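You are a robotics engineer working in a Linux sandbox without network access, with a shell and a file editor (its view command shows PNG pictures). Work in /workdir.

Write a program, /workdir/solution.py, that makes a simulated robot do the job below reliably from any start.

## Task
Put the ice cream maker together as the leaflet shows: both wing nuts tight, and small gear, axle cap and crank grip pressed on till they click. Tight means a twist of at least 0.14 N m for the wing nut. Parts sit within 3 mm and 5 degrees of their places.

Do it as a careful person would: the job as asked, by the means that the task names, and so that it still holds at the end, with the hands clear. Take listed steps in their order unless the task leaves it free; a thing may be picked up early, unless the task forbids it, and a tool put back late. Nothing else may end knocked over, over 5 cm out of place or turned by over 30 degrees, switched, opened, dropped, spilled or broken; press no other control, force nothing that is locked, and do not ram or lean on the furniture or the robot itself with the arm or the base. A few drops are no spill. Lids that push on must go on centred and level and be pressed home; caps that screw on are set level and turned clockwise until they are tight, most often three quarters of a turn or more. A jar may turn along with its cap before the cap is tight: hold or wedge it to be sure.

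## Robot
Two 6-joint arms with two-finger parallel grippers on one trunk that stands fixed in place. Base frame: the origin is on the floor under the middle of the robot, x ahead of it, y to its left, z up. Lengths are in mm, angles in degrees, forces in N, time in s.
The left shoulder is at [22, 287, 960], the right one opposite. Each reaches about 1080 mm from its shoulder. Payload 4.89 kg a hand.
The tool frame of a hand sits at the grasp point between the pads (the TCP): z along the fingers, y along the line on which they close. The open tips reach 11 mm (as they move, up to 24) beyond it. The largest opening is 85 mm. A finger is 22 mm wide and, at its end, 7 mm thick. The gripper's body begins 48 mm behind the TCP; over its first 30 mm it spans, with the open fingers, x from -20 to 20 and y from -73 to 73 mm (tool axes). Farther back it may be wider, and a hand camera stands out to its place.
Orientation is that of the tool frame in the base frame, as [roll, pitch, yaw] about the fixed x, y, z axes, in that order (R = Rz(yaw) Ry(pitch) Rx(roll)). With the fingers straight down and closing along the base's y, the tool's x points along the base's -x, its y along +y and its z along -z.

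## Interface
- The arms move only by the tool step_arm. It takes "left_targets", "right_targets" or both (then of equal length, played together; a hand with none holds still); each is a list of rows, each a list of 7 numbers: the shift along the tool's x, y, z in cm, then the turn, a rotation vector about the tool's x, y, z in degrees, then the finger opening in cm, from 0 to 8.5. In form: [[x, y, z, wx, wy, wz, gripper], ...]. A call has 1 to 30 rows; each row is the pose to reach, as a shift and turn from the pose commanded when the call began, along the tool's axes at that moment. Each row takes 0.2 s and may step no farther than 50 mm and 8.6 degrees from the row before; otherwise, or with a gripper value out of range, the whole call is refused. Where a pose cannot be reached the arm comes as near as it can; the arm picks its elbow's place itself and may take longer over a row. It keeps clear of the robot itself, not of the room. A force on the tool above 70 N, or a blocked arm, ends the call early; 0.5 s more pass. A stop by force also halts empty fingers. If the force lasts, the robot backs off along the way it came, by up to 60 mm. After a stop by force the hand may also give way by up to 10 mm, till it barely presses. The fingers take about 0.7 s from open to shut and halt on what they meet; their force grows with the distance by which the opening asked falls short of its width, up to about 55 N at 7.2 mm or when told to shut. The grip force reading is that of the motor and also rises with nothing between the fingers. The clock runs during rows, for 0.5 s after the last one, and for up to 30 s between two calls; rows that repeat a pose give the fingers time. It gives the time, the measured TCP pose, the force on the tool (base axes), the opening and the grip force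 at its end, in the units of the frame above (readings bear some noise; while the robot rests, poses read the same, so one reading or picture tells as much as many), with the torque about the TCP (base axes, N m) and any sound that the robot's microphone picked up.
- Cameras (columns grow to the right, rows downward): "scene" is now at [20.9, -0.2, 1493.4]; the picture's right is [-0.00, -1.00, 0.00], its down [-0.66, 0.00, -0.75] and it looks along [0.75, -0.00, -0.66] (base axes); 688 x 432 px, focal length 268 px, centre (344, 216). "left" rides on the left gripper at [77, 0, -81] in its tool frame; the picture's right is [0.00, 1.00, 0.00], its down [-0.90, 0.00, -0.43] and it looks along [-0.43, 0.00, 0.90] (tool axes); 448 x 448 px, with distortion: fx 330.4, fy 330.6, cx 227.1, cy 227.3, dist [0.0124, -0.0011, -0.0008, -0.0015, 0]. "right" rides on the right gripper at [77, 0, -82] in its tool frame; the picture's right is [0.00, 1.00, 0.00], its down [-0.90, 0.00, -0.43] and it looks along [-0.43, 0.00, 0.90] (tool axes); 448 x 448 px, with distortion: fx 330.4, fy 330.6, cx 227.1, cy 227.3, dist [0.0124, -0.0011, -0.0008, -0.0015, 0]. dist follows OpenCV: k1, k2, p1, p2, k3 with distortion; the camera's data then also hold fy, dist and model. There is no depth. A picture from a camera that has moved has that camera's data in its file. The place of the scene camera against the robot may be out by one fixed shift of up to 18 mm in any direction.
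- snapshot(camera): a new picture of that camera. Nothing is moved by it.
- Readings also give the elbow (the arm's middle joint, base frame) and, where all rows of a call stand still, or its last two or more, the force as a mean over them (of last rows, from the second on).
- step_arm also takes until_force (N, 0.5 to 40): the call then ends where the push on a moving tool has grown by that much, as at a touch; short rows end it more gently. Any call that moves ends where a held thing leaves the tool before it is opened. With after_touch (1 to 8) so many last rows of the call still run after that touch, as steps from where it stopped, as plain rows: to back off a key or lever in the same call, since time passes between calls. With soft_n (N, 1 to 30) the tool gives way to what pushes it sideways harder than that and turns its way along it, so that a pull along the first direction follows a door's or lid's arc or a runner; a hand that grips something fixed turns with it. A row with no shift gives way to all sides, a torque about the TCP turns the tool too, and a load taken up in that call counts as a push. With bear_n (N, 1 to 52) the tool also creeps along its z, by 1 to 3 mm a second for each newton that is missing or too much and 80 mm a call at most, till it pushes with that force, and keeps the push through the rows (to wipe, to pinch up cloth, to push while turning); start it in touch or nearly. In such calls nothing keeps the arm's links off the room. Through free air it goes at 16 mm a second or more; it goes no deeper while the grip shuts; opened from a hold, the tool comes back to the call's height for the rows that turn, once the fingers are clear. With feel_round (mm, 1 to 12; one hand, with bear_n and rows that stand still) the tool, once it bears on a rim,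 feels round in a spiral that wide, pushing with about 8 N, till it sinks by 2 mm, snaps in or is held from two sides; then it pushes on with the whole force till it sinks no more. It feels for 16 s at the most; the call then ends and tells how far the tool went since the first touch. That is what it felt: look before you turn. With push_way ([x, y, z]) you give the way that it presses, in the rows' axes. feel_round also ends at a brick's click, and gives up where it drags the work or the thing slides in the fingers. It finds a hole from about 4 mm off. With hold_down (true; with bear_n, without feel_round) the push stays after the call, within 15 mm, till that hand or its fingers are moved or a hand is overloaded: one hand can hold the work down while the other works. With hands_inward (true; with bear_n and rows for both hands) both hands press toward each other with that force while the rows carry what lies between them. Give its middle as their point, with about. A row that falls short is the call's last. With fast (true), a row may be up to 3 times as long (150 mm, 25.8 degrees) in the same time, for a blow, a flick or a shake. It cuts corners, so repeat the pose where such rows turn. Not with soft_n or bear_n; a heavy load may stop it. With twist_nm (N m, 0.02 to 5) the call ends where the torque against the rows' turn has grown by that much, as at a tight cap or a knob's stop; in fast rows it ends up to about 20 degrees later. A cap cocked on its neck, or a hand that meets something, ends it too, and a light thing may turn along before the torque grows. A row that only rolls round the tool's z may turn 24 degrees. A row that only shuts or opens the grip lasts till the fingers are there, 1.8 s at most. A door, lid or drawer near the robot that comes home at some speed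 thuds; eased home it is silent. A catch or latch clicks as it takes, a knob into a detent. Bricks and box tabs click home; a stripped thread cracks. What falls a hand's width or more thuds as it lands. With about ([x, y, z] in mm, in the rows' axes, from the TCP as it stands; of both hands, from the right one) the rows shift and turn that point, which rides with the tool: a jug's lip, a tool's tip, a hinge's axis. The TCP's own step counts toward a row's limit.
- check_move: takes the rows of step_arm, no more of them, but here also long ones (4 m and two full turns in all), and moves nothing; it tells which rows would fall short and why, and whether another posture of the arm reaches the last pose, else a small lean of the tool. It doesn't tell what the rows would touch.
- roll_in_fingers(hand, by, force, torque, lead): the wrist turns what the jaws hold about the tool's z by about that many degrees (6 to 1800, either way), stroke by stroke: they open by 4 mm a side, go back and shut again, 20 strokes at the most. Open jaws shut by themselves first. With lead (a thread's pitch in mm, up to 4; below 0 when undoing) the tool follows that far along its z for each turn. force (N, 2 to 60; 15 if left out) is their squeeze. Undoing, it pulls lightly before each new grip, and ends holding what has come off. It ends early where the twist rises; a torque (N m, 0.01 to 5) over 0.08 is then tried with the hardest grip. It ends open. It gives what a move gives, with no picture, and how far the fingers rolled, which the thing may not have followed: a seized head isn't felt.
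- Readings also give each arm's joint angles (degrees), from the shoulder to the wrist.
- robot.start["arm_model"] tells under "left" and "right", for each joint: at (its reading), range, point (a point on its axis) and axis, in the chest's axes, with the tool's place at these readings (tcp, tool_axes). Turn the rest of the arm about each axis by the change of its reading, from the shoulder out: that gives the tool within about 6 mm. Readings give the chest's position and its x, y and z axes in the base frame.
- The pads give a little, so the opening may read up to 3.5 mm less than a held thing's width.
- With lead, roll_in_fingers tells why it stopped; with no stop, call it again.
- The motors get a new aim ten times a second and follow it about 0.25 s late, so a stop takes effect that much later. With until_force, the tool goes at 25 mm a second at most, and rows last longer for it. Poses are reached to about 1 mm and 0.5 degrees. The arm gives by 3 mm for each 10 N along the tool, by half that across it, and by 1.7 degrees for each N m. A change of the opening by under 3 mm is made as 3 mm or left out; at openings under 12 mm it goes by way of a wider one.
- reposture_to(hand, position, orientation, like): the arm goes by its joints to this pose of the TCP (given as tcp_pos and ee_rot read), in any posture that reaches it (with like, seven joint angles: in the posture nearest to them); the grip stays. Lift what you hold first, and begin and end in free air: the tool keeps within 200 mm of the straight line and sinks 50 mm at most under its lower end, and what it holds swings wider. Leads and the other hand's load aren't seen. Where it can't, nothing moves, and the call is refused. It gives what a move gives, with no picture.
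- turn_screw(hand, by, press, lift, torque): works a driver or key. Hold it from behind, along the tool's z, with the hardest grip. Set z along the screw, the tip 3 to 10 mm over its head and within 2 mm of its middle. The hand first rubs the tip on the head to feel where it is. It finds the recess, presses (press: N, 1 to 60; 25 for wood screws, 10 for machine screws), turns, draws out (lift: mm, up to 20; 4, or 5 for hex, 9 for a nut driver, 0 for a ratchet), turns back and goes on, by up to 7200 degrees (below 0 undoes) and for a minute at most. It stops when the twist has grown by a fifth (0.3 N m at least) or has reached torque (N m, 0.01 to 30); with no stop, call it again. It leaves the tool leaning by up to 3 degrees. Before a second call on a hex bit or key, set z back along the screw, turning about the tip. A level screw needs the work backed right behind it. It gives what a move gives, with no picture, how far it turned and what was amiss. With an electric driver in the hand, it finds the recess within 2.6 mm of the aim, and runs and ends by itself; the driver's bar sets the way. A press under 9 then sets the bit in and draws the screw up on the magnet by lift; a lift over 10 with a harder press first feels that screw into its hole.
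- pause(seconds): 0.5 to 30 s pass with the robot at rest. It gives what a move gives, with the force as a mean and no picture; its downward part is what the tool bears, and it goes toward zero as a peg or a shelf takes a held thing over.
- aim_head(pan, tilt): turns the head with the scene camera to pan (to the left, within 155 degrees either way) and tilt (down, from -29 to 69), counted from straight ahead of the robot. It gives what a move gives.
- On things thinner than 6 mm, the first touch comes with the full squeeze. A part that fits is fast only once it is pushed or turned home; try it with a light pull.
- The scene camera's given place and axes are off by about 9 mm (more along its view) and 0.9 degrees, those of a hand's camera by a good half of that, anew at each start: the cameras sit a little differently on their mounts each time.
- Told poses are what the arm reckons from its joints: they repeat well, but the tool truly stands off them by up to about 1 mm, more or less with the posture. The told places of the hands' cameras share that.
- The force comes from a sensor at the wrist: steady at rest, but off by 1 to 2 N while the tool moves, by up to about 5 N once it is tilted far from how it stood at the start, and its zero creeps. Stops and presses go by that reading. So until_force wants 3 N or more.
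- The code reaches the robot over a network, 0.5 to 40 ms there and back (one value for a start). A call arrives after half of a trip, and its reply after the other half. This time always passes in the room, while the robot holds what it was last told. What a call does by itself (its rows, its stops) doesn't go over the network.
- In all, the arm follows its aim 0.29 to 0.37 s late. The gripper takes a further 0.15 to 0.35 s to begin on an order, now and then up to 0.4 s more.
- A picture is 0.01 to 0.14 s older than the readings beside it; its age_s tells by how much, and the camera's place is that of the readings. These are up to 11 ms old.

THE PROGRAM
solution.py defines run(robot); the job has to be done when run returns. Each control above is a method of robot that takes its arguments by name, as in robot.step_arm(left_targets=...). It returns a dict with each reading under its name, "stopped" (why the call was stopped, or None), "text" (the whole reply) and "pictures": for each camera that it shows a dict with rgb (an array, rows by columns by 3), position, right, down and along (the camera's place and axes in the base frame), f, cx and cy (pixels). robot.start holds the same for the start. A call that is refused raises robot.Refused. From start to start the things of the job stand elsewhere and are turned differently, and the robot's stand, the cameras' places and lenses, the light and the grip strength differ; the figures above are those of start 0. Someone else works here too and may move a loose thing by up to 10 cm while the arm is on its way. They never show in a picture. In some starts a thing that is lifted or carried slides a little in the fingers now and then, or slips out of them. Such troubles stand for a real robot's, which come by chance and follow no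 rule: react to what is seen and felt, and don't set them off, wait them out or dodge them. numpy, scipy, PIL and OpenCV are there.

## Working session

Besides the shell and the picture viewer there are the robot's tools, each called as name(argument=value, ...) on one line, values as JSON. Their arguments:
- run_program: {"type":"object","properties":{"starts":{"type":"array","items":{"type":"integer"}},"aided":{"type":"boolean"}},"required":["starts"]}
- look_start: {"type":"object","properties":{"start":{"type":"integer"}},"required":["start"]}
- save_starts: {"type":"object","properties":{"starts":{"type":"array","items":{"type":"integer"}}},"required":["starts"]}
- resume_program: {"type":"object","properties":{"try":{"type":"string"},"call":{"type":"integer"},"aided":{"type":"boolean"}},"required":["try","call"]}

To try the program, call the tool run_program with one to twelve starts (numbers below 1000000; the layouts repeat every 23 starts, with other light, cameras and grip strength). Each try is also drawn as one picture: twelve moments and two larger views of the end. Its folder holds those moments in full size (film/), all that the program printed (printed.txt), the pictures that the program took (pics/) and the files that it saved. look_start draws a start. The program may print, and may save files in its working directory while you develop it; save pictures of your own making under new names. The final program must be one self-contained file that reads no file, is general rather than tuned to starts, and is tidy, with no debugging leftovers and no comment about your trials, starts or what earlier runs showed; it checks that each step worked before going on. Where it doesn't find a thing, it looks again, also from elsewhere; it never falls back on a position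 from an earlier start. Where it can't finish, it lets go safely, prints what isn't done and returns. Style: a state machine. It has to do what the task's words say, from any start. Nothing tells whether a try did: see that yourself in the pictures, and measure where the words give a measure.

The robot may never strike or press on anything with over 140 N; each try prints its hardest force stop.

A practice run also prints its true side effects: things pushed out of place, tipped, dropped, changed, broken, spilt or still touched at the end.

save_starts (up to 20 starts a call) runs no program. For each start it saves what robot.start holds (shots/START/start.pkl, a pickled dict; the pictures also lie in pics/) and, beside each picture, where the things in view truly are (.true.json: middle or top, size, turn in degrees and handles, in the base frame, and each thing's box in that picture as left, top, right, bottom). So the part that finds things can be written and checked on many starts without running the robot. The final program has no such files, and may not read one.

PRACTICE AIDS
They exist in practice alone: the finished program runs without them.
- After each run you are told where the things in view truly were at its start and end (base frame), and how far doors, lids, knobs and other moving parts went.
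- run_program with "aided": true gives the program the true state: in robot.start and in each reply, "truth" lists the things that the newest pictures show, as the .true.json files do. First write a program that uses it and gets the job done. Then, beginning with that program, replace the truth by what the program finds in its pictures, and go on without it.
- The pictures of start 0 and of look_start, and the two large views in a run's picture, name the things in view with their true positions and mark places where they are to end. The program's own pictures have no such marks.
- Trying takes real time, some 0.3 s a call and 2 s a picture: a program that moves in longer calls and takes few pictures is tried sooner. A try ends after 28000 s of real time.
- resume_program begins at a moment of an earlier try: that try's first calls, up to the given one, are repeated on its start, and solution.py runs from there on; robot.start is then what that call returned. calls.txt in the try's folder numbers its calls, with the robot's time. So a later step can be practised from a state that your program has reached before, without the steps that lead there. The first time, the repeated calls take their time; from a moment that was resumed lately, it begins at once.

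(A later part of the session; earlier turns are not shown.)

```bash
cd /workdir; cat src/80_handling.py; cat src/55_arms.py
```

```text
# ---------------------------------------------------------------- moving among the things

# Views of half the board: the spot against the board's middle, the distance, the azimuth and the lean.
SURVEY = [(35, 10, 340, -15, 44), (75, 90, 370, -55, 28), (-85, 110, 350, -10, 15), (85, 260, 380, 5, 36),
          (-85, 290, 360, 45, 18), (55, 400, 360, -40, 25), (-55, 410, 350, -5, 12)]
LIFTS = (0, 20, 40, 65, 90, 120, 150, 190, 240)
MOST_KNOCKS = 4


class Trouble(Exception):
    """Something did not go as planned; onward is the state to go on with, if that is not the usual one."""

    def __init__(self, message, onward=None):
        super().__init__(message)
        self.onward = onward


class Crew:
    """Both arms at the table: they travel clear of things and of each other, and find places to look from."""

    def __init__(self, robot):
        self.link = Link(robot)
        self.arms = [Arm(self.link, name) for name in ('left', 'right')]
        self.scene, self.knocks = None, 0

    def sound(self):
        """Whether the arms still move as planned, so that it is safe to travel on."""
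        return self.knocks < MOST_KNOCKS and all(arm.in_usual_posture() for arm in self.arms)

    def space(self, *but):
        return Space(self.scene.relief(*but), self.scene.board, self.scene.leaflet)

    def other(self, arm):
        return self.arms[arm is self.arms[0]]

    def airspace(self):
        """The room for free travel; while something is missing, it may stand anywhere."""
        relief = self.scene.relief()
        if missing := self.scene.missing():
            height = max(np.ptp(thing.shape.vertices[:, 2]) for thing in missing) + 5
            relief = relief.with_points(apply(self.scene.board, lattice((200, 470, 0), CELL) + UP * height))
        return Space(relief, self.scene.board, self.scene.leaflet)

    def route(self, arm, goal, opening):
        """The lowest clear way to a goal: straight up, over by the joints, straight down."""
        space, start = self.airspace(), arm.aim
        loads = [apply(thing.held, thing.shape.skin(200)) for thing in self.scene.things if thing.held is not None]
        hand = [part(width) for part in (finger_points, body_points) for width in (arm.width, opening)]
        points, ends = np.vstack(hand + loads), []
        for pose in (start, goal):
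            raised = np.array([arm.in_reach(shifted(pose, UP * lift)) for lift in LIFTS])
            clear = np.flatnonzero(space.passable(arm, raised, points))
            ends.append([(LIFTS[k], raised[1:k + 1], raised[k]) for k in clear])
        for (_, up, high), (_, down, over) in sorted(itertools.product(*ends), key=lambda two: two[0][0] + two[1][0]):
            arc = arm.arc(high, over)
            if arc and space.passable(arm, np.array(arc), points).all():
                rise, fall = ([pose for a, b in zip(way, way[1:]) for pose in arm.line(a, b)]
                              for way in ([start, *up], [*down[::-1], goal]))
                return rise, arc, fall
        raise Trouble('there is no clear way')

    def travel(self, arm, goal, opening=None):
        """Takes a hand to a pose, and changes its opening on the way; the other hand makes room."""
        self.park(self.other(arm))
        self.go(arm, goal, opening)

    def go(self, arm, goal, opening):
        if not self.sound() or goal[2, 2] > -0.2:
            raise Trouble('the move would not be safe')
        rise, arc, fall = self.route(arm, goal, arm.width if opening is None else opening)
        stopped = arm.follow(rise)
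        arm.opening = arm.opening if opening is None else opening
        stopped = stopped or arm.follow(arc + arc[-1:] * bool(fall) + fall + [goal] * 2)
        if max(gap(arm.pose, goal)) > 2:
            arm.aim = arm.pose
        if stopped and 'left the tool' in stopped:
            raise Trouble('the part has slipped out of the hand')
        if stopped or gap(arm.pose, goal)[0] > 12:
            self.knocks += 1
            raise Trouble('the move was cut short')

    def park(self, *arms):
        for arm in arms:
            place = frame((520, 500 * arm.side, 1030), DOWNWARD)
            if gap(arm.pose, place)[0] > 40:
                self.go(arm, place, None)

    def survey(self, arm, shift):
        """Pictures of an arm's half of the board."""
        views = []
        for x, y, distance, azimuth, lean in SURVEY:
            spot = self.scene.board[:3, 3] + (x + shift, arm.side * (y + shift), 0)
            self.travel(arm, arm.in_reach(arm.watching(spot, distance, arm.side * (azimuth + shift), lean)), WIDE_OPEN)
            views.append(arm.photograph())
        return views

    def views_of(self, spot, radius, count, *but, arm=None, best_lean=34):
        """Pictures of a spot from several sides, as near as a thing of that radius allows."""
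        arm = arm or min(self.arms, key=lambda arm: np.linalg.norm(arm.base - spot))
        choices = np.array(list(itertools.product((0, 35, 80, 150), range(-120, 121, 20), (10, 22, 34, 46, 58))))
        tools = np.array([arm.watching(spot, 175 + 1.3 * radius + more, heading(spot - arm.base) + azimuth, lean)
                          for more, azimuth, lean in choices])
        eyes = (tools @ arm.mount)[:, :3, 3]
        points = np.vstack([finger_points(WIDE_OPEN), body_points(WIDE_OPEN)])
        shown = self.space(*but).shown(spot + lattice((1, 1, 0), 1) * min(0.6 * radius, 20), eyes)
        prices = arm.strain(tools) + choices[:, 0] / 70 + abs(choices[:, 2] - best_lean) / 30 + 4 * (1 - shown)
        prices[~self.airspace().passable(arm, tools, points)] = np.inf
        views = []
        while len(views) < count and np.isfinite(prices.min()):
            best = np.argmin(prices + abs(arm.solve(tools)[0][:, 5] - arm.solve(arm.pose)[0][5]) / 150)
            self.travel(arm, tools[best], WIDE_OPEN)
            views.append(arm.photograph())
            apart = np.degrees(np.arccos(np.clip(unit(eyes - spot) @ unit(eyes[best] - spot), -1, 1)))
            prices += 4 * np.maximum(1 - apart / 42, 0)
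        return views
# ---------------------------------------------------------------- the arms

UPPER_ARM, FOREARM, WRIST_SIDE, WRIST_LINK, HAND = 425.0, 392.0, 134.0, 100.0, 242.0
DOWNWARD = np.diag([-1.0, 1.0, -1.0])
WIDE_OPEN = 85.0
GIVE = np.array([0.15, 0.15, 0.3])  # mm for each N, along the tool's axes


def tool_axes(azimuth, lean):
    """Fingers that lean from straight down toward an azimuth, the camera behind them."""
    return turn(UP, azimuth) @ turn((0, 1, 0), -lean) @ DOWNWARD


def blend(start, end, share):
    spin = Rotation.from_rotvec(share * rotvec(start[:3, :3].T @ end[:3, :3]), degrees=True)
    return frame(start[:3, 3] + share * (end[:3, 3] - start[:3, 3]), start[:3, :3] @ spin.as_matrix())


def gap(one, other):
    """The distance and the angle between two poses."""
    return (np.linalg.norm(one[:3, 3] - other[:3, 3]), np.linalg.norm(rotvec(one[:3, :3].T @ other[:3, :3])))


class Link:
    """The connection to the robot, with its newest readings and the sounds that it has heard."""

    def __init__(self, robot):
        self.robot, self.readings, self.sounds = robot, robot.start, []

    def step(self, **arguments):
        self.readings = self.listen(self.robot.step_arm(**arguments))
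        trace(arguments, self.readings)  #DEV
        return self.readings['stopped']

    def snapshot(self, camera):
        return self.listen(self.robot.snapshot(camera=camera))['pictures'][camera]

    def listen(self, reply):
        self.sounds += [line for line in reply['text'].splitlines() if line.startswith('heard')]
        return reply

    def heard(self, sound):
        return any(sound in line for line in self.sounds)


class Arm:
    """One arm: its kinematics, its plain moves and its camera; aim is the pose last commanded."""

    def __init__(self, link, name):
        self.link, self.name = link, name
        start = link.robot.start
        self.base = np.add(start['chest position'], start['arm_model'][name]['point'][0])
        self.side = np.sign(self.base[1])
        self.aim, self.opening = self.pose, self.width
        self.mount = inverse(self.pose) @ told_pose(start['pictures'][name])
        self.correction = np.eye(4)

    def reading(self, key):
        return np.array(self.link.readings[f'{self.name}_{key}'], float)

    @property
    def pose(self):
        return frame(self.reading('tcp_pos'), Rotation.from_euler('xyz', self.reading('ee_rot'), True).as_matrix())

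    @property
    def width(self):
        return float(self.reading('width'))

    def solve(self, poses):
        """Joint angles for tool poses (NaN out of reach), and the middles of the two wrist housings."""
        x, z, hub = poses[..., :3, 0], poses[..., :3, 2], poses[..., :3, 3] - HAND * poses[..., :3, 2] - self.base
        radius = np.maximum(np.hypot(hub[..., 0], hub[..., 1]), WRIST_SIDE)
        azimuth = np.arctan2(hub[..., 1], hub[..., 0]) + self.side * np.arcsin(WRIST_SIDE / radius)
        out = np.stack([np.cos(azimuth), np.sin(azimuth), 0 * azimuth], -1)
        across = np.cross(UP, out)
        link = unit(np.cross(z, across))
        wrist = hub - WRIST_LINK * link
        far, high = dot(wrist, out), wrist[..., 2]
        bend = (far ** 2 + high ** 2 - UPPER_ARM ** 2 - FOREARM ** 2) / (2 * UPPER_ARM * FOREARM)
        elbow = np.arccos(np.where(abs(bend) <= 1, bend, np.nan))
        shoulder = np.arctan2(far, high) - np.arctan2(FOREARM * np.sin(elbow), UPPER_ARM + FOREARM * bend)
        angles = [-self.side * azimuth, shoulder, elbow,
                  shoulder + elbow + np.arctan2(link[..., 2], dot(link, out)),
                  np.pi / 2 + self.side * np.arcsin(np.clip(dot(z, across), -1, 1)),
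                  self.side * np.arctan2(dot(np.cross(link, x), z), -dot(link, x))]
        housings = np.stack([wrist, wrist + self.side * WRIST_SIDE * across], -2) + self.base
        return np.degrees(np.stack(angles, -1)), housings

    def pose_at(self, angles):
        azimuth, shoulder, elbow, pitch, swivel, roll = np.radians(angles)
        out = np.array([np.cos(azimuth), -self.side * np.sin(azimuth), 0])
        across, rise = np.cross(UP, out), pitch - shoulder - elbow
        link = np.cos(rise) * out + np.sin(rise) * UP
        z = np.sin(swivel) * np.cross(across, link) - self.side * np.cos(swivel) * across
        x = self.side * np.sin(roll) * np.cross(z, link) - np.cos(roll) * link
        place = (self.base - self.side * WRIST_SIDE * across + WRIST_LINK * link + HAND * z
                 + UPPER_ARM * (np.sin(shoulder) * out + np.cos(shoulder) * UP)
                 + FOREARM * (np.sin(shoulder + elbow) * out + np.cos(shoulder + elbow) * UP))
        return frame(place, np.c_[x, np.cross(z, x), z])

    def in_usual_posture(self):
        """Whether the joints stand as the kinematics here have them for the tool's pose."""
        errors = wrap(np.delete(self.reading('joint angles'), 2) - self.solve(self.pose)[0])
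        if np.nanmax(abs(errors)) > 6: log('POSTURE', self.name, errors)  #DEV
        return not np.any(abs(errors) > 45)

    def strain(self, poses):
        """How awkward poses are for the arm: 0 when easy, infinite when out of reach."""
        _, shoulder, elbow, pitch, swivel, roll = np.moveaxis(self.solve(poses)[0], -1, 0)
        fits = ((elbow > 13) & (elbow < 150) & (shoulder < 100) & (abs(pitch - 105) < 150)
                & (abs(swivel - 90) < 68) & (abs(roll) < 170))
        return np.where(fits, np.maximum(34 - elbow, 0) ** 2 / 300 + (roll / 250) ** 2, np.inf)

    def in_reach(self, pose):
        """A pose, drawn toward the shoulder as far as it takes to reach it."""
        inward = unit((self.base - pose[:3, 3]) * (1, 1, 0))
        poses = np.array([shifted(pose, inward * distance) for distance in range(0, 200, 3)])
        return poses[np.argmax(self.solve(poses)[0][:, 2] > 11)]

    def follow(self, poses, **options):
        """Runs through poses, a row each, and tells why it was stopped, if it was."""
        while poses:
            count = 1
            while count < min(len(poses), 30) and gap(self.aim, poses[count])[1] < 135:
                count += 1
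            steps = [inverse(self.aim) @ pose for pose in poses[:count]]
            stopped = self.rows([[*step[:3, 3], *rotvec(step[:3, :3])] for step in steps], **options)
            if stopped or gap(self.aim, poses[count - 1])[0] > 20:
                return stopped or 'out of reach'
            poses = poses[count:]
        return None

    def rows(self, steps, **options):
        """Runs through shifts and turns from the present aim, along the tool's axes."""
        targets = np.c_[steps, np.full(len(steps), min(self.opening, WIDE_OPEN))] / (10, 10, 10, 1, 1, 1, 10)
        stopped = self.link.step(**{f'{self.name}_targets': targets.tolist()}, **options)
        reached = not stopped and 'out of reach' not in self.link.readings['text']
        self.aim = self.aim @ nudged(np.eye(4), steps[-1], np.zeros(3)) if reached else self.pose
        return stopped

    def line(self, start, end, pace=45.0):
        distance, angle = gap(start, end)
        count = int(max(distance / pace, angle / 7.8)) + 1
        return [blend(start, end, (k + 1) / count) for k in range(count)]

    def arc(self, start, end):
        """The poses along the way by the joints; none where an end is out of reach."""
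        first, last = self.solve(np.array([start, end]))[0]
        if np.isnan(first + last).any():
            return None
        fine = [self.pose_at(angles) for angles in np.linspace(first, last, 13)]
        effort = np.cumsum([0] + [max(np.divide(gap(a, b), (44, 7.4))) + 1e-6 for a, b in zip(fine, fine[1:])])
        shares = np.interp(np.linspace(0, effort[-1], int(effort[-1]) + 2), effort, np.linspace(0, 1, 13))
        return [self.pose_at(first + share * (last - first)) for share in shares[1:]]

    def move(self, pose, pace=45.0, rest=1, **options):
        return self.follow(self.line(self.aim, pose, pace) + [pose] * rest, **options)

    def shift(self, shift, pace, **options):
        return self.move(self.in_reach(shifted(self.aim, shift)), pace, **options)

    def settle(self, pose):
        """Corrects the last bit of a move; the arm goes in whole millimetres."""
        error = (pose - self.pose)[:3, 3]
        if abs(error).max() > 0.7:
            self.move(shifted(self.aim, error.round()))

    def creep(self, pose, pace, force):
        """Moves till the tool touches, and tells how far it stays short; an early touch is tried again."""
        for limit in (force, force + 3):
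            if not self.move(pose, pace, until_force=limit) or gap(self.pose, pose)[0] < 4:
                break
        return gap(self.pose, pose)[0]

    def peck(self, aside, lift, depth, force):
        """Lifts the tool, steps aside and lowers it till it touches, to a depth under its present place."""
        here = shifted(self.aim, UP * (self.pose - self.aim)[2, 3])
        raised, over, low = (shifted(here, shift) for shift in (UP * lift, aside + UP * lift, aside - UP * depth))
        way = self.line(self.aim, raised, 4) * bool(lift) + self.line(raised, over, 4) * bool(np.any(aside))
        return self.follow(way + self.line(over, low, 2.5) + [low], until_force=force)

    def bear(self, force):
        """Moves by as much as the arm gives when the force on the tool changes by so much."""
        return self.rows([[*(force @ self.pose[:3, :3]) * -GIVE, 0, 0, 0]] * 2)

    def roll(self, angle, pace, **options):
        """Sets the opening, then turns about the fingers' axis."""
        angles = np.linspace(0, angle, int(abs(angle) / pace) + 2)
        return self.rows([[0, 0, 0, 0, 0, roll] for roll in angles], **options)

    def grip(self, opening):
        self.opening = max(opening, 0)
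        self.rows([np.zeros(6)] * 2)

    def photograph(self):
        picture = self.link.snapshot(self.name)
        picture['n'] = (CALLS[0], self.name, self.width)  #DEV
        return View(picture, told_pose(picture) @ self.correction, self.pose, [(fingers(self.width), self.pose)])

    def watching(self, spot, distance, azimuth, lean):
        """The tool pose from which the camera looks at a spot; lean is that of its line of sight."""
        camera = turn(UP, azimuth) @ turn((0, 1, 0), -lean) @ np.array([[0, 1, 0], [1, 0, 0], [0, 0, -1]])
        return frame(spot - distance * camera[:, 2], camera) @ inverse(self.mount)
```

```bash
cd /workdir; cat src/70_planning.py; cat src/20_shapes.py
```

```text
# ---------------------------------------------------------------- planning grasps

DETOUR, HOVER = 3.0, 138.0

# Tool poses in a part's frame that meet the same width; only exact ones serve to build the part in.
Grasps = namedtuple('Grasps', 'poses prices width exact')
# One carrying of a part from a start: to a landing on the mat, or without one into the machine.
Hop = namedtuple('Hop', 'price arm start grasp width landing')


def pinches(spot, width, depths, most_lean=56, azimuths=(0,), asides=(-7, -4, 0, 4, 7), floor=-99, price=0, exact=True):
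    """Grasps that have a spot of a part so deep behind the fingers' ends, and keep these over a floor."""
    poses, prices, tip = [], [], fingertip(width)
    for azimuth, lean in itertools.product(azimuths, range(-most_lean, most_lean + 1, 8)):
        axes = tool_axes(azimuth, lean)
        for depth, aside in itertools.product(depths, asides):
            pose = frame(spot - axes @ (aside, 0, tip - depth), axes)
            if apply(pose, [(-11, 0, tip), (11, 0, tip)])[:, 2].min() > floor:
                poses.append(pose)
                prices.append(price + 3 / depth + (aside / 9) ** 2)
    return Grasps(np.array(poses), np.array(prices), width, exact)


def wing_pinches():
    """Grasps on the two edges of one wing of a lying nut."""
    across, _, along = turn((0, 1, 0), 25).T
    poses, prices = [], []
    for side, pitch, depth, flip in itertools.product((-1, 1), range(-8, 33, 8), (3, 4.5), (0, 180)):
        axes = np.c_[along, side * across, (0, side, 0)] @ turn((0, 1, 0), pitch)
        poses.append(frame(12.5 * along + 5.3 * across - axes @ (-11, 0, fingertip(9) - depth), axes @ turn(UP, flip)))
        prices.append(3 / depth + abs(pitch) / 20)
    return Grasps(np.array(poses), np.array(prices), 9.2, False)


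def closings(points):
    """Where level jaws would hold points given in their axes: the tool's places, the widths and the prices."""
    x, y, z = points.T
    sideways, ahead = (a.reshape(-1, 1) for a in np.meshgrid(np.linspace(x.min() - 5, x.max() + 5, 13),
                                                             z.min() + np.linspace(3, min(np.ptp(z), 38), 8)))
    inner, outer = ((abs(x - sideways) < 11 + margin) & (z < ahead + margin) for margin in (-1.5, 1.5))

    def ends(covered, values):
        return np.array([np.where(covered, sign * values, -99).max(axis=1) for sign in (1, -1)])

    both = ends(outer, y)
    widths = both.sum(axis=0)
    twist = np.max([widths - ends(outer, y + 0.06 * lever).sum(axis=0) for lever in (x, -x, z, -z)], axis=0) / 0.06
    good = ((both - ends(inner, y)).max(axis=0) < 0.7) & (widths > 5) & (widths < 80) & (twist < 0.22 * widths)
    places = np.c_[sideways, (both[0] - both[1]) / 2, ahead[:, 0] - fingertip(widths)][good]
    return places, widths[good], 3 + abs(places[:, 0]) / 15 + 5 * np.maximum(twist, 0)[good] / widths[good]


def improvised(space, arms, shape, pose):
    """Rough grasps that suit a part just as it lies."""
    skin = apply(pose, shape.skin(len(shape.skin()) // 6 + 600))
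    middle, found = skin.mean(axis=0), []
    for azimuth, lean, skew in itertools.product(range(0, 180, 10), range(-48, 49, 12), (-12, 0, 12)):
        axes = tool_axes(azimuth, lean) @ turn((1, 0, 0), skew)
        for place, width, price in zip(*closings((skin - middle) @ axes)):
            found += [(frame(middle + axes @ place, axes * flip), price, 2 * np.ceil(width / 2))
                      for flip in ((1, 1, 1), (-1, -1, 1))]
    for width in sorted({width for _, _, width in found}):
        tools, prices = map(np.array, zip(*[(tool, price) for tool, price, met in found if met == width]))
        totals = prices + tool_prices(space, arms, tools, width, 'take').min(axis=0)
        best = np.argsort(totals)[:min(25, np.isfinite(totals).sum())]
        if len(best):
            yield Grasps(inverse(pose) @ tools[best], prices[best], width, False)


ROUND = range(0, 360, 15)
GRASPS = {
    'can': [pinches((0, 40.5, 78), 4.5, (12, 16), 32, asides=(0,), floor=0),
            pinches((0, 40.5, 78), 4.5, (10,), asides=(0,), price=3, exact=False)],
    'dasher': [pinches((0, 0, 110), 9.6, (7,), 48, ROUND[:12], (0,)),
               pinches((0, 0, 106), 9.6, (2, 3, 4), 72, price=2)],
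    'cover': [pinches((0, 0, 17.5), 23.6, (2, 3, 4.5), floor=12)],
    'bridge': [pinches((AXLE_X, 0, 27), 9.4, (8,), 48, ROUND, (0,), 10.5),
               *[pinches((0, y, 4.5), 28, (3, 5), 24, (-90, 90), price=0.5) for y in (-40, 40)],
               pinches((60, 0, 4.35), 26.5, (8,), 176, asides=(0,), price=3, exact=False)],
    'nut': [pinches((0, 0, 5), 14, (2, 3, 4), 32), wing_pinches(),
            pinches((0, 0, 14), 2.7, (2.5, 4), 16, floor=9.2, price=1),
            pinches((0, 0, 12.2), 33, (2, 3), 176, (90,), (-5, 0, 5), price=4, exact=False)],
    'bush': [pinches((0, 0, 12.5), 24, (2, 3, 4.5, 7), 176)],
    'spacer': [pinches((0, 0, 5), 24, (2, 3, 4), 120)],
    'gear': [pinches((0, 0, 5.5), 34.3, (2, 3, 4)), pinches((0, 0, 5), 34.3, (4,), 176, price=2, exact=False),
             pinches((0, 0, 5), 35.5, (4,), 64, (90,), price=3, exact=False)],
    'wheel': [pinches((PIN_X, 0, 23), 7.8, (5, 8), 48, ROUND, (0,), 11.5)],
    'cap': [pinches((0, 0, 7.5), 18.2, (2, 3, 4.5, 6), 176)],
    'grip': [pinches((0, 0, 27), 22.6, (5, 8), 176)],
}

# Grasps on the left end of the bridge from outside, the lower the better.
BRIDGE_END = pinches((0, STUD_Y, 3), 53.4, (6,), 64, (-90,), (0,))
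BRIDGE_END = BRIDGE_END._replace(prices=-5 * BRIDGE_END.poses[:, 2, 2] + 9 * (BRIDGE_END.poses[:, 1, 2] > 0))

# How a part may be let go on the mat, and how it then rests.
SET_DOWNS = {
    **{name: [(STANDING, STANDING)] for name in GRASPS},
    **{name: [(STANDING, STANDING), (KINDS[name].rests[-1],) * 2] for name in ('bush', 'cap', 'grip')},
    'dasher': [(lying(90, 90), lying(90, 90))],
    'bridge': [(STANDING, STANDING), (turn((0, 1, 0), -42), STANDING)],
    'gear': [(STANDING, STANDING), (lying(62, 90), STANDING)],
    'nut': [(STANDING, STANDING), (lying(24), STANDING), (lying(88), lying(90))],
}


def alike(pose, period):
    """The poses that differ from a pose by a turn about its axis; a round part's first has its x level."""
    start = 0 if period else heading(pose[2, :2]) + 90
    return np.array([pose @ frame(rotation=turn(UP, start + angle)) for angle in range(0, 360, period or 15)])


def posture_price(tools, building):
    """Upright hands with level jaws are best; for building in, the camera should look straight down."""
    lean, skew = np.degrees(np.arccos(np.clip(-tools[:, 2, 2], -1, 1))), tools[:, 2, 1]
    sight = unit(tools[:, :3, :3] @ (-77, 0, 105))[:, 2]
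    return np.where(lean < 72, (lean / 60) ** 2 + 6 * skew ** 2 + building * 1.5 * (1 - sight ** 2), np.inf)


def tool_prices(space, arms, tools, width, purpose, lift=READY):
    """For each arm the prices of tool poses that are to take a part, to leave it or to build it in."""
    prices = np.tile(posture_price(tools, purpose == 'build'), (len(arms), 1))
    alive = np.isfinite(prices[0])
    prices[:, alive] += [space.strain(arm, tools[alive], lift) for arm in arms]
    alive = np.isfinite(prices).any(axis=0)
    prices[:, alive] += space.crowding(tools[alive], width, 9 if purpose == 'leave' else 1.5)
    return prices


def grasp_prices(space, arms, families, poses, purpose, lift=READY):
    """For each arm, each of a part's alike poses and each grasp, the price of holding the part so."""
    tables = []
    for family in families:
        tools = (poses[:, None] @ family.poses).reshape(-1, 4, 4)
        prices = tool_prices(space, arms, tools, family.width, purpose, lift).reshape(len(arms), len(poses), -1)
        tables.append(prices + family.prices / 2 + (np.inf if purpose == 'build' and not family.exact else 0))
    return np.concatenate(tables, axis=2)


def landings(space, kind, rotation, anyhow=False):
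    """The ways to set a part down on the mat, each as its pose when let go and its pose at rest.

    Unless it stands as unsteadily as the dasher, it may also be left the way up that it was taken.
    """
    ways = [(let_go, rest) for let_go, rest in SET_DOWNS[kind.name]
            if abs(let_go - rotation)[2, 2] < abs(rest - rotation)[2, 2] + 0.05]
    rest = min(kind.rests, key=lambda rest: angle_between(rest[2], rotation[2]))
    unlisted = min(abs(let_go[2, 2] - rotation[2, 2]) for let_go, _ in ways) > 0.2
    if unlisted and (anyhow or kind.name != 'dasher') and rest[2] @ rotation[2] > 0.1:
        level = turn(UP, -heading(rotation[:, 0])) @ rotation
        ways = [*ways, (level, swing(level @ rest[2], UP) @ level)]
    count, apart, step = (24, 45, 15) if kind.name == 'bridge' else (5, 110, 30)
    for spot, (let_go, rest) in itertools.product(space.free_spots(count, apart), ways):
        for yawed in headings(kind, let_go, step):
            way = [resting(kind.shape, turn_, spot, space.board[2, 3]) for turn_ in (yawed, yawed @ let_go.T @ rest)]
            if space.room.under(apply(way[0], kind.shape.skin(150))).min() > 8:
                yield way


def cheapest_hop(space, arms, thing, families, ways, goals, lift):
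    """The first hop of the cheapest chain of hops over the given landings into the machine."""
    def prices(pose, purpose):
        return grasp_prices(space, arms, families, alike(pose, thing.kind.period), purpose)

    starts, take = alike(thing.pose, thing.kind.period), prices(thing.pose, 'take')
    poses = np.concatenate([family.poses for family in families])
    for failed in thing.failed_grasps:
        take += 2 * (abs((starts[:, None] @ poses - failed) / (0.2, 0.2, 0.2, 6)).max(axis=(2, 3)) < 1)
    ends = grasp_prices(space, arms, families, goals, 'build', lift).min(axis=1)[None]
    if ways:
        leave, retake = (np.array([prices(way[k], purpose).min(axis=1) for way in ways])
                         for k, purpose in enumerate(('leave', 'take')))
        for _ in range(3):
            onward = (retake + ends.min(axis=0)).min(axis=(1, 2), keepdims=True)
            ends = np.concatenate([ends[:1], leave + DETOUR + onward])
    totals = take.min(axis=1) + ends
    end, arm, grasp = np.unravel_index(np.argmin(totals), totals.shape)
    start = starts[np.argmin(take[arm, :, grasp])]
    width = [family.width for family in families for _ in family.prices][grasp]
    return Hop(totals.min(), arms[arm], start, poses[grasp], width, ways[end - 1] if end else None)


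def plan_hop(space, arms, thing, goals, lift):
    """How to carry a loose part next: straight in if that is easy, else by way of the mat."""
    families = GRASPS[thing.kind.name]
    hop = cheapest_hop(space, arms, thing, families, [], goals, lift)
    if hop.price > DETOUR + 2.5:
        ways = list(landings(space, thing.kind, thing.pose[:3, :3]))
        hop = cheapest_hop(space, arms, thing, families, ways, goals, lift)
        if hop.price > 5 * DETOUR:
            rough = improvised(space, arms, thing.shape, alike(thing.pose, thing.kind.period)[0])
            hop = cheapest_hop(space, arms, thing, [*families, *rough], ways, goals, lift)
    return hop
# ---------------------------------------------------------------- the shapes of things
# Each stands as in the finished machine, its origin at its foot; the studs lie along y.

STUD_Y, AXLE_X, PIN_X = 73.5, 57.0, 31.0
BOARD_HEIGHT, DASHER_STAND = 9.0, (-65, 170, 0)
WING = [(5.6, 0.6), (11.9, 3.9), (16.4, 12.2), (15.5, 15.8), (12.9, 17.9), (8, 15.2), (4.8, 8.6)]


def tube(outside, bore, count=24):
    return lathe(outside + [(bore, outside[-1][1]), (bore, outside[0][1])], closed=True, count=count)


def post(radius, low, high, at=(0, 0)):
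    return lathe([(radius, low), (radius, high - 1), (radius - 1, high)], at, count=16)


def cog(count, root, tip, widths, phase=0.0):
    flank = np.c_[np.linspace(root, tip, 3), widths]
    tooth = np.vstack([flank * (1, -1), flank[::-1]])
    return prism(np.vstack([tooth @ turn(UP, phase + 360 * k / count)[:2, :2].T for k in range(count)]), 0, 10)


def both_ends(*solids):
    return [*solids, *[placed(solid, frame(rotation=turn(UP, 180))) for solid in solids]]


def fingertip(width):
    """How far the fingers reach beyond the tool's point at an opening."""
    return 24 - 13 * ((width - 10) / 75) ** 2


def fingers(width):
    inner, tip = width / 2 - 0.6, fingertip(width) + 0.6
    side = [(inner, tip), (inner, -48), (max(inner + 36, 57), -48), (inner + 26, tip - 42), (inner + 15, tip - 38),
            (inner + 14.5, tip - 8), (inner + 8.5, tip)]
    edgewise = np.array([[0, 0, 1], [1, 0, 0], [0, 1, 0]])
    return Shape(*both_ends(placed(prism(side, -11.8, 11.8, (inner + 7, -20)), frame(rotation=edgewise))))


def pad(inner, outer):
    """A slab of a wide-open finger's pad, in the tool's frame."""
    corner = np.array([5.75, 5.3]) + circle(5.25, 16)[:5]
    face = np.vstack([(11, -26.9), corner, corner[::-1] * (-1, 1), (-11, -26.9)])
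    return placed(prism(face, inner, outer), frame(rotation=turn((1, 0, 0), 90)))


PADS = Shape(*both_ends(pad(42.7, 44), pad(44, 49.3)))
PAD_BACKS = Shape(*both_ends(box((-7, 7), (44.2, 58), (-26.8, 2)), box((-10, 8.5), (44.2, 75), (-40, -26.7))))
BOARD = Shape(box((-150, 150), (-420, 420), (-BOARD_HEIGHT, -0.05)), box((-142, 142), (-412, 412), (-0.05, 0)))
LEAFLET = Shape(placed(box((0, 1), (-210, 210), (0, 297)), frame(UP * 4.5, turn((0, 1, 0), 29.3))))
HOLDERS = Shape(*[box((x - 12, x + 12), (y - 5.2, y + 5.2), (0, 8)) for x, y in ((50, -185), (50, -275), (107, -230))],
                *[box((-65 + a, -65 + 3.4 * a), (y - 5, y + 5), (0, 40)) for a in (-2.5, 2.5) for y in (138, 202)],
                rod(9, 0, 4, (-65, 170)), rod(4.8, 0, 9, (-30, 280)))
TUB = Shape(lathe([(71.6, 0), (78, 79), (69, 79), (63.5, 12)], count=48), tube([(47.5, 12), (47.5, 20)], 44.5, 48),
            *both_ends(box((-26.7, 26.7), (66.6, 82.3), (102.6, 107.5)), rod(3, 107.5, 130, (0, STUD_Y)),
                       box((-11, 11), (68, 81), (79, 102.6))))
CAN = Shape(lathe([(42.3, 0), (42.6, 77), (39.9, 78.2), (41.3, 2)], count=48), tube([(8.3, 2), (8.3, 8)], 5.5))
DASHER = Shape(post(4.8, 0, 121), *[box((-2, 2), (-36.5, 36.5), z) for z in ((5, 14), (29.5, 38), (53, 61.5))],
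               *both_ends(box((-2, 2), (28.5, 36.5), (5, 61.5))))
COVER = Shape(tube([(40, 0), (40, 5.3), (44.3, 5.3), (44.3, 7.1), (11.7, 11.5), (11.7, 21.5)], 5, 48))
BRIDGE = Shape(prism([(-14, -87.7), (14, -87.7), (14, -20), (64.8, -12.5), (69.8, -7.8), (69.8, 7.8), (64.8, 12.5),
                      (14, 20), (14, 87.7), (-14, 87.7)], 0, 8.7, (0, 0)),
               *both_ends(box((14, 26.7), (63, 87.7), (0, 8.7)), box((-26.7, -14), (63, 87.7), (0, 8.7)),
                          rod(3.3, 0, 8.7, (0, STUD_Y))),
               rod(8.2, 0, 8.7), post(4.7, 8.7, 39, (AXLE_X, 0)))
NUT = Shape(tube([(7, 0), (7, 8.4)], 3, 16),
            *both_ends(placed(prism(WING, -1.35, 1.35), frame(rotation=turn((1, 0, 0), 90)))))
BUSH = Shape(tube([(8, 0), (8, 7), (12, 7), (12, 17)], 5.1))
SPACER = Shape(tube([(12, 0), (12, 9)], 5.2))
GEAR = Shape(cog(10, 11.35, 17.75, (2.2, 2.1, 0.8)), rod(5, 0, 10))
WHEEL = Shape(cog(28, 38.4, 44.7, (2.73, 2.14, 0.75), 180 / 28), rod(5, 0, 10),
              *[rod(6.7, 0, 10, at) for at in circle(24, 6)[1:]], post(3.9, 10, 30, (PIN_X, 0)))
CAP = Shape(lathe([(9.1, 0), (9.1, 12.5), (5.5, 15.5)]), rod(4.9, 0, 10))
GRIP = Shape(lathe([(8.5, 0), (7.8, 8), (10.7, 21), (11.3, 27), (9.5, 33), (4.5, 36)]), rod(4, 0, 10))

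# The tub with the bridge on its studs.
BRIDGE_SEAT = frame(UP * 108)
FRAME = Shape((TUB.vertices, TUB.faces), placed((BRIDGE.vertices, BRIDGE.faces), BRIDGE_SEAT))

# Details that tell a part from the same one turned round, or that show well on a faint one.
CAN_MARK = Shape(lathe([(42.6, 77), (39.9, 78.2), (41.2, 77)], closed=True, count=48))
BRIDGE_MARK = Shape(post(4.7, 8.7, 39, (AXLE_X, 0)))
WHEEL_MARK = Shape(post(3.9, 10, 30, (PIN_X, 0)), rod(6.7, 9.9, 10, (-24, 0)))
```

```bash
cd /workdir; sed -n 275,292p src/90_assembly.py; grep -n "def refit_held" -A60 src/40_finding.py; cat dev/c.sh; ls runs/050_start303 | head; head -5 runs/050_start303/calls.txt; cat dev/pics.py
```

```text
                break
            self.crew.travel(self.arm, hover)
            self.sight(self.scene.built(self.step.gates[0][0]))
        return self.insert

    def foot(self):
        """The height of the foot of the part in the hand over the tub's."""
        return (self.arm.pose @ self.thing.held - self.scene.tub.pose)[2, 3]

    def centred(self, base, height, twist=0):
        """The pose of the part with its foot at a height, centred on a part of the machine."""
        tub, spin = self.scene.tub.pose, self.spin + twist
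        if self.step.name == 'wheel':
            spin -= wrap(heading(self.scene.built('gear').pose[:3, 0]) - heading(tub[:3, 0]), 36) * 10 / 28
        if base.kind.name == 'gear':
            spot = (self.arm.pose @ self.thing.held)[:3, 3]
        else:
            spot = apply(base.pose, np.subtract((*self.step.seat[:2], height), base.step.seat if base.step else 0))
358:    def refit_held(self, thing, view):
359-        """Refits a part in the hand. One picture hardly tells its distance, so a slip is taken to be upright.
360-
361-        A slide along the line of sight shows only in the part's size, of which the round grip tells too little.
362-        """
363-        self.prepare([view])
364-        shape, old, jaws, pinch = thing.shape, view.tool @ thing.held, view.tool[:3, 1], apply(view.tool, (0, 0, 18))
365-        across = unit(np.cross(jaws, apply(old, shape.middle) - view.eye))
366-        away, pivot, play = np.cross(across, jaws), apply(inverse(old), pinch), (0.5, 0.3, 0.02, 0.4, 0.6, 0.6)
367-        how = dict(axes=np.c_[across, jaws, away], pivot=pivot)
368-        score, pose = track(shape, old, [view], play, np.outer(range(-9, 10), across),
369-                            spun(old, jaws, (-24, -16, -8, 8, 16, 24), pinch), (0.17, 0.3), **how)
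370-        slip, level = apply(pose, pivot) - pinch, away * (1, 1, 0)
371-        share = np.clip(abs(slip @ across) - 2, 0, 1) * (thing.kind.name != 'can')
372-        rated = [(score, 0, shifted(pose, -share * away * (level @ slip) / (level @ level + 0.05)))]
373-        overlap = (apply(old, shape.vertices)[:, 2].max() - pinch[2] + 5) * (thing.kind.name != 'grip')
374-        for depth in np.arange(6, min(overlap, 16), 3):
375-            sunk = fit(shape, shifted(old, UP * -depth), [view], play, count=240, **how)
376-            rated.append((agreement(shape, sunk, [view]), 0.12 + depth / 200, sunk))
377-        score, pose = best_rated(rated)
378-        log('held', score, 'slip', slip @ np.c_[across, jaws, away], 'moved', apply(pose, pivot) - pinch, rotvec(pose[:3, :3] @ old[:3, :3].T) @ view.tool[:3, :3], show(pose), np.array([r[0] for r in rated])); note('held', [view], [(thing.shape, pose)]); truth(thing)  #DEV
379-        if score > GLIMPSED:
380-            thing.held = inverse(view.tool) @ pose
381-        view.hand.append((shape, pose))
382-        return score
383-
384-    def refit_part(self, thing, views):
385-        """Corrects the pose of a part of the machine that has some play; the bridge has none against the tub."""
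386-        self.prepare(views, thing)
387-        lean, spin = PLAY.get(thing.kind.name, (0.05, 0.5))
388-        pose = fit(thing.shape, thing.pose, views, (0.5, 0.5, 0.1, lean, lean, spin), count=300)
389-        score = agreement(thing.shape, pose, views)
390-        log('  base', thing.kind.name, score, show(inverse(self.tub.pose) @ pose)); note('base', views, [(thing.shape, pose)])  #DEV
391-        if score > SEEN and thing.kind.name == 'bridge':
392-            self.move_machine(pose @ inverse(BRIDGE_SEAT))
393-        elif score > SEEN:
394-            thing.pose = pose
#!/bin/bash
# c.sh RUN FROM,TO : compact log lines by number
sed -n "$2p" $(ls -d /workdir/runs/$1* | tail -1)/log.txt | grep -v '  track' | sed -e 's/; ice cream maker tub.*//' -e 's/ hand): the force on the tool changed.*/ TOUCH/' -e 's/in row \([0-9]*\) (\(left\|right\)/r\1/' -e 's/, /,/g' -e "s/'//g" -e 's/\.0\b//g' -e 's/until_force: /uf/' -e 's/  */ /g' -e "${T:+#}s/T\[[^]]*\] //" | cut -c1-${3:-150}
calls.txt
film
film.png
pics
printed.txt
solution.py
1 2.3 s step_arm
2 4.8 s step_arm
3 4.8 s snapshot
4 7.2 s step_arm
5 7.2 s snapshot
"""pics.py RUN FROM TO [STEP]: montage of a try's pictures -> /tmp/p.png"""
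import sys,glob,os
from PIL import Image, ImageDraw
r=sorted(glob.glob('/workdir/runs/'+sys.argv[1]+'*'))[-1]; S=int(os.environ.get('S',300)); C=int(os.environ.get('C',6))
num=lambda p:int(os.path.basename(p).split('_')[0])
ps=[p for p in sorted(glob.glob(r+'/pics/*.png'),key=num) if int(sys.argv[2])<=num(p)<=int(sys.argv[3])][::int(sys.argv[4]) if len(sys.argv)>4 else 1]
im=Image.new('RGB',(S*C,S*((len(ps)+C-1)//C)))
for k,p in enumerate(ps):
    t=Image.open(p).convert('RGB').rotate(180).resize((S,S),Image.LANCZOS); d=ImageDraw.Draw(t); d.rectangle((0,0,70,14),fill='black'); d.text((3,2),os.path.basename(p)[:-4],fill='yellow')
    im.paste(t,(k%C*S,k//C*S))
im.save('/tmp/p.png'); print(len(ps))
```

```bash
cd /workdir; ls runs/050_start303/pics | grep png | sed -n 18,34p | tr '\n' ' '; sed -n 66,100p runs/050_start303/calls.txt | tr '\n' ';'; echo; ls runs/050_start305/pics | grep png | sed -n 18,44p | tr '\n' ' '; S=440 C=4 python3 dev/pics.py 050_start305 76 125
```

```text
040_left.png 043_left.png 045_left.png 053_left.png 056_left.png 062_left.png 065_left.png 067_left.png 070_left.png 074_left.png 083_left.png 085_left.png 097_left.png 099_left.png 104_right.png 106_right.png 109_right.png 66 138.9 s snapshot;67 141.8 s step_arm;68 141.8 s snapshot;69 144.3 s step_arm;70 145.5 s step_arm;71 148.1 s step_arm;72 149.3 s step_arm;73 150.7 s step_arm;74 151.9 s step_arm;75 153.3 s step_arm;76 155.0 s step_arm;77 158.4 s step_arm;78 158.4 s snapshot;79 161.3 s step_arm;80 161.4 s snapshot;81 164.6 s step_arm;82 168.4 s step_arm;83 172.6 s step_arm;84 172.6 s snapshot;85 175.7 s step_arm;86 175.7 s snapshot;87 179.2 s step_arm;88 179.2 s snapshot;89 200.9 s step_arm;90 205.0 s step_arm;91 205.0 s snapshot;92 208.9 s step_arm;93 208.9 s snapshot;94 211.4 s step_arm;95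 211.4 s snapshot;96 220.3 s step_arm;97 220.3 s snapshot;98 221.5 s step_arm;99 224.7 s step_arm;100 226.3 s step_arm;
041_left.png 044_left.png 046_left.png 056_left.png 059_left.png 061_left.png 064_left.png 066_left.png 070_left.png 073_left.png 080_left.png 083_left.png 089_left.png 091_left.png 093_left.png 096_left.png 098_left.png 107_left.png 109_left.png 111_left.png 123_left.png 125_left.png 128_left.png 131_left.png 133_left.png 136_left.png 138_left.png 12
```

View /tmp/p.png

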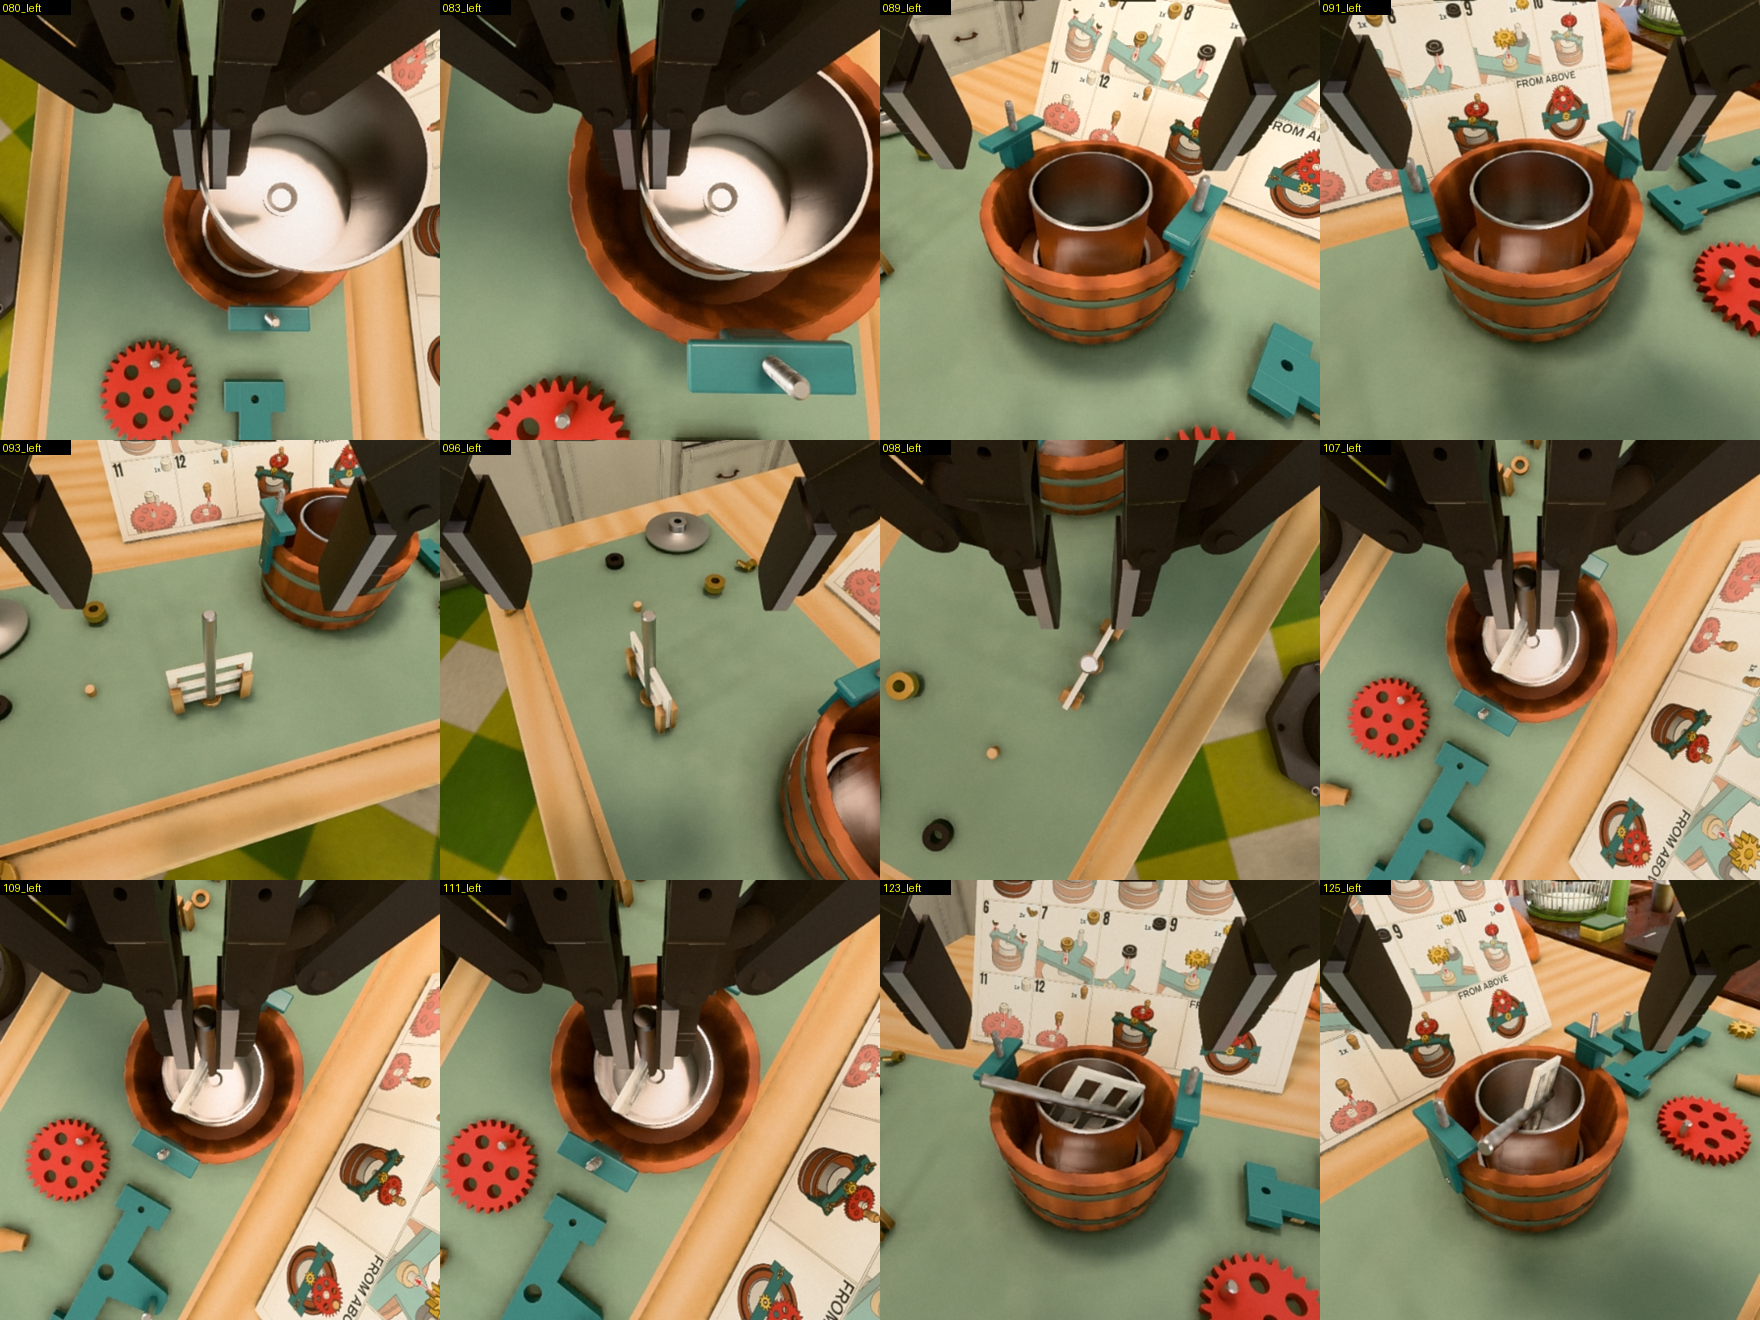

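```bash
cd /workdir; cat dev/exp.py dev/x2.py src/05_dev.py src/99_dev.py; cat dev/build.py; cat dev/notes.py
```

```text
"""exp.py FILE: solution.py = src (without dev tail) + an experiment"""
import sys,glob
src=''.join(open(f).read()+'\n\n' for f in sorted(glob.glob('/workdir/src/*.py')))
open('/workdir/solution.py','w').write(src+open(sys.argv[1]).read())
MOST_SETBACKS = 8
del STEPS[1:]
_go, _rng, _n = Crew.go, [], [0]
def go(self, arm, goal, opening):
    if not _rng: _rng.append(np.random.default_rng(int(abs(self.scene.board[:2, 3]).sum() * 1000)))
    load = [t for t in self.scene.things if t.held is not None]
    if load and gap(arm.aim, goal)[0] > 60 and (_n[0] == 0 or _n[0] == 1 and tilt_of(arm.pose @ load[0].held) < 20 and not LAIN):
        _n[0] += 1
        way = sum(self.route(arm, goal, arm.width), []) + [goal]
        ds = [np.hypot(*(w @ load[0].held - self.scene.tub.pose)[:2, 3]) for w in way]
        ks = [k + 1 for k, (d, w) in enumerate(zip(ds, way)) if d > 55 and (w @ load[0].held)[2, 3] > 800] or [1]
        k = _rng[0].choice(ks)
        arm.follow(way[:k])
        a = _rng[0].uniform(0, 6.28)
        arm.move(turned(arm.aim, turn((np.cos(a), np.sin(a), 0), 22), arm.aim[:3, 3]))
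        arm.grip(arm.width + 30); arm.grip(0); log('INJECT', load[0].kind.name, k, len(way), (arm.pose @ load[0].held - self.scene.tub.pose)[:3, 3])
        raise Trouble('test drop')
    _go(self, arm, goal, opening)
Crew.go = go
LAIN = []
_plan = Assembly.plan
def plan(self):
    if tilt_of(self.thing.pose) > 45: LAIN.append(1)
    return _plan(self)
Assembly.plan = plan
LOG, NOTES, CALLS, TRUTH = [], [], [0, 0.0], {}  #DEV
def log(*a): LOG.append(' '.join(str(x.round(2) if isinstance(x, np.ndarray) else round(float(x), 2) if isinstance(x, float) else x) for x in a))  #DEV
def show(p): return '%s tilt %.1f yaw %.1f' % (p[:3, 3].round(1), tilt_of(p), heading(p[:3, 0]))  #DEV
def describe(t): return '%s tilt %.1f yaw %.1f roll %.0f' % (t.middle.round(1), tilt_of(t.pose), heading(t.pose[:3, 0]), np.degrees(np.arcsin(t.pose[2, 0])))  #DEV
def note(tag, views, items): NOTES.append((len(LOG), tag, [(v.picture.get('n'), v.pose, v.tool, [(s.vertices.astype('f4'), s.faces.astype('i2'), p) for s, p in v.hand]) for v in views], [(s.vertices.astype('f4'), s.faces.astype('i2'), p) for s, p in items])); LOG[-1] += ' #%d' % (len(NOTES) - 1)  #DEV
def trace(a, r): h = 'left' if 'left_targets' in a else 'right'; LOG.append('    . %d [%s] %s n%d %s p%s F%s T%s w%s %s %s' % (CALLS[0], r['time'], h[0], len(a[h + '_targets']), {k: v for k, v in a.items() if 'targets' not in k} or '', r[h + '_tcp_pos'], r[h + '_wrist_force'], r[h + '_ft_torque'], r[h + '_width'], (r['stopped'] or '')[8:110], [l for l in r['text'].splitlines() if l.startswith('heard')] or ''))  #DEV
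np.set_printoptions(suppress=True, linewidth=200)  #DEV
def truth(thing): LOG.append('    truth ' + '; '.join('%s %s yaw %s tilt %s z %s' % (t['name'], t['centre'], t['yaw'], t['tilt'], t['foot_top_z']) for t in TRUTH.get('now') or [] if t['name'].endswith((thing.kind.name, 'tub'))))  #DEV
class Counted:  #DEV
    def __init__(s, r): s.r, s.start, s.Refused = r, r.start, r.Refused  #DEV
    def __getattr__(s, k):  #DEV
        def call(**a):  #DEV
            o = getattr(s.r, k)(**a); CALLS[0] += 1  #DEV
            if k == 'snapshot': TRUTH['now'] = o.get('truth')  #DEV
            return o  #DEV
        return call  #DEV
def run(robot):  #DEV
    import pickle, traceback, time  #DEV
    job = Assembly(Counted(robot)); t0 = time.process_time()  #DEV
    try: job.run()  #DEV
    except Exception: LOG.append(traceback.format_exc()); print(LOG[-1][-600:])  #DEV
    open('log.txt', 'w').write('\n'.join(LOG)); pickle.dump(NOTES, open('notes.pkl', 'wb'))  #DEV
"""build.py [final]: joins src/*.py into solution.py; 'final' strips the #DEV lines."""
import sys,glob
final='final' in sys.argv; out=''
for f in sorted(glob.glob('/workdir/src/*.py')):
    t=''.join(l for l in open(f) if not(final and l.rstrip().endswith('#DEV'))).strip('\n')
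    if t: out+=('\n\n\n' if out else '')+t
open('/workdir/solution.py','w').write(out+'\n'); compile(out,'solution.py','exec'); print(out.count('\n')+1,'lines')
"""notes.py RUN k k k ...: overlays of noted fits -> /tmp/n.png"""
exec(open('/workdir/dev/ns.py').read())
run=sorted(glob.glob('/workdir/runs/%s*'%sys.argv[1]))[-1]; N=pickle.load(open(run+'/notes.pkl','rb'))
PIC=dict(zip([int(l.split()[0]) for l in open(run+'/calls.txt') if 'snapshot' in l],sorted([f for f in glob.glob(run+'/pics/*.png') if '/000_' not in f],key=lambda f:int(os.path.basename(f).split('_')[0]))))
def shp(v,f): return Shape((v.astype(float),f.astype(int)))
def view_of(n,pose,tool,hand):
    f=PIC[n[0]][:-4]; j=json.load(open(f+'.json')); j=j.get('camera',j)
    pic=dict(j,rgb=cv2.imread(f+'.png')[...,::-1]); 
    if 'f' not in pic: pic['f']=pic['fx']
    return View(pic,pose,tool,[(shp(v,f_),p) for v,f_,p in hand])
def draw(v,items,size=400,pad=14,dots=True):
    P=np.vstack([v.outline(sh,po,500)[1] for sh,po in items])
    if len(P): c=(P.min(0)+P.max(0))/2; r=(P.max(0)-P.min(0)).max()/2+pad
    else: c,r=np.array([224,224]),224
    if os.environ.get('FULL'): c,r=np.array([224,224]),224
    sc=size/2/r; M=np.array([[-sc,0,size/2+sc*c[0]],[0,-sc,size/2+sc*c[1]]])
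    im=cv2.warpAffine(np.ascontiguousarray(v.picture['rgb'][...,::-1]),M,(size,size),flags=cv2.INTER_CUBIC)
    if dots:
        for p in P@M[:,:2].T+M[:,2]: cv2.circle(im,tuple(np.round(p).astype(int)),1 if sc>4 else 0,(255,0,255),-1)
    return im
if __name__=='__main__' and len(sys.argv)>2:
    ims=[]; S=int(os.environ.get('S',380))
    for k in sys.argv[2:]:
        _,tag,views,items=N[int(k)]
        for vw in views:
            im=draw(view_of(*vw),[(shp(v,f),p) for v,f,p in items],S); cv2.putText(im,'%s %s c%d'%(k,tag,vw[0][0]),(4,16),0,.55,(0,255,255),1); ims.append(im)
    c=min(len(ims),int(os.environ.get('C',4))); ims+=[0*ims[0]]*(-len(ims)%c)
    cv2.imwrite('/tmp/n.png',np.vstack([np.hstack(ims[i:i+c]) for i in range(0,len(ims),c)]))
```

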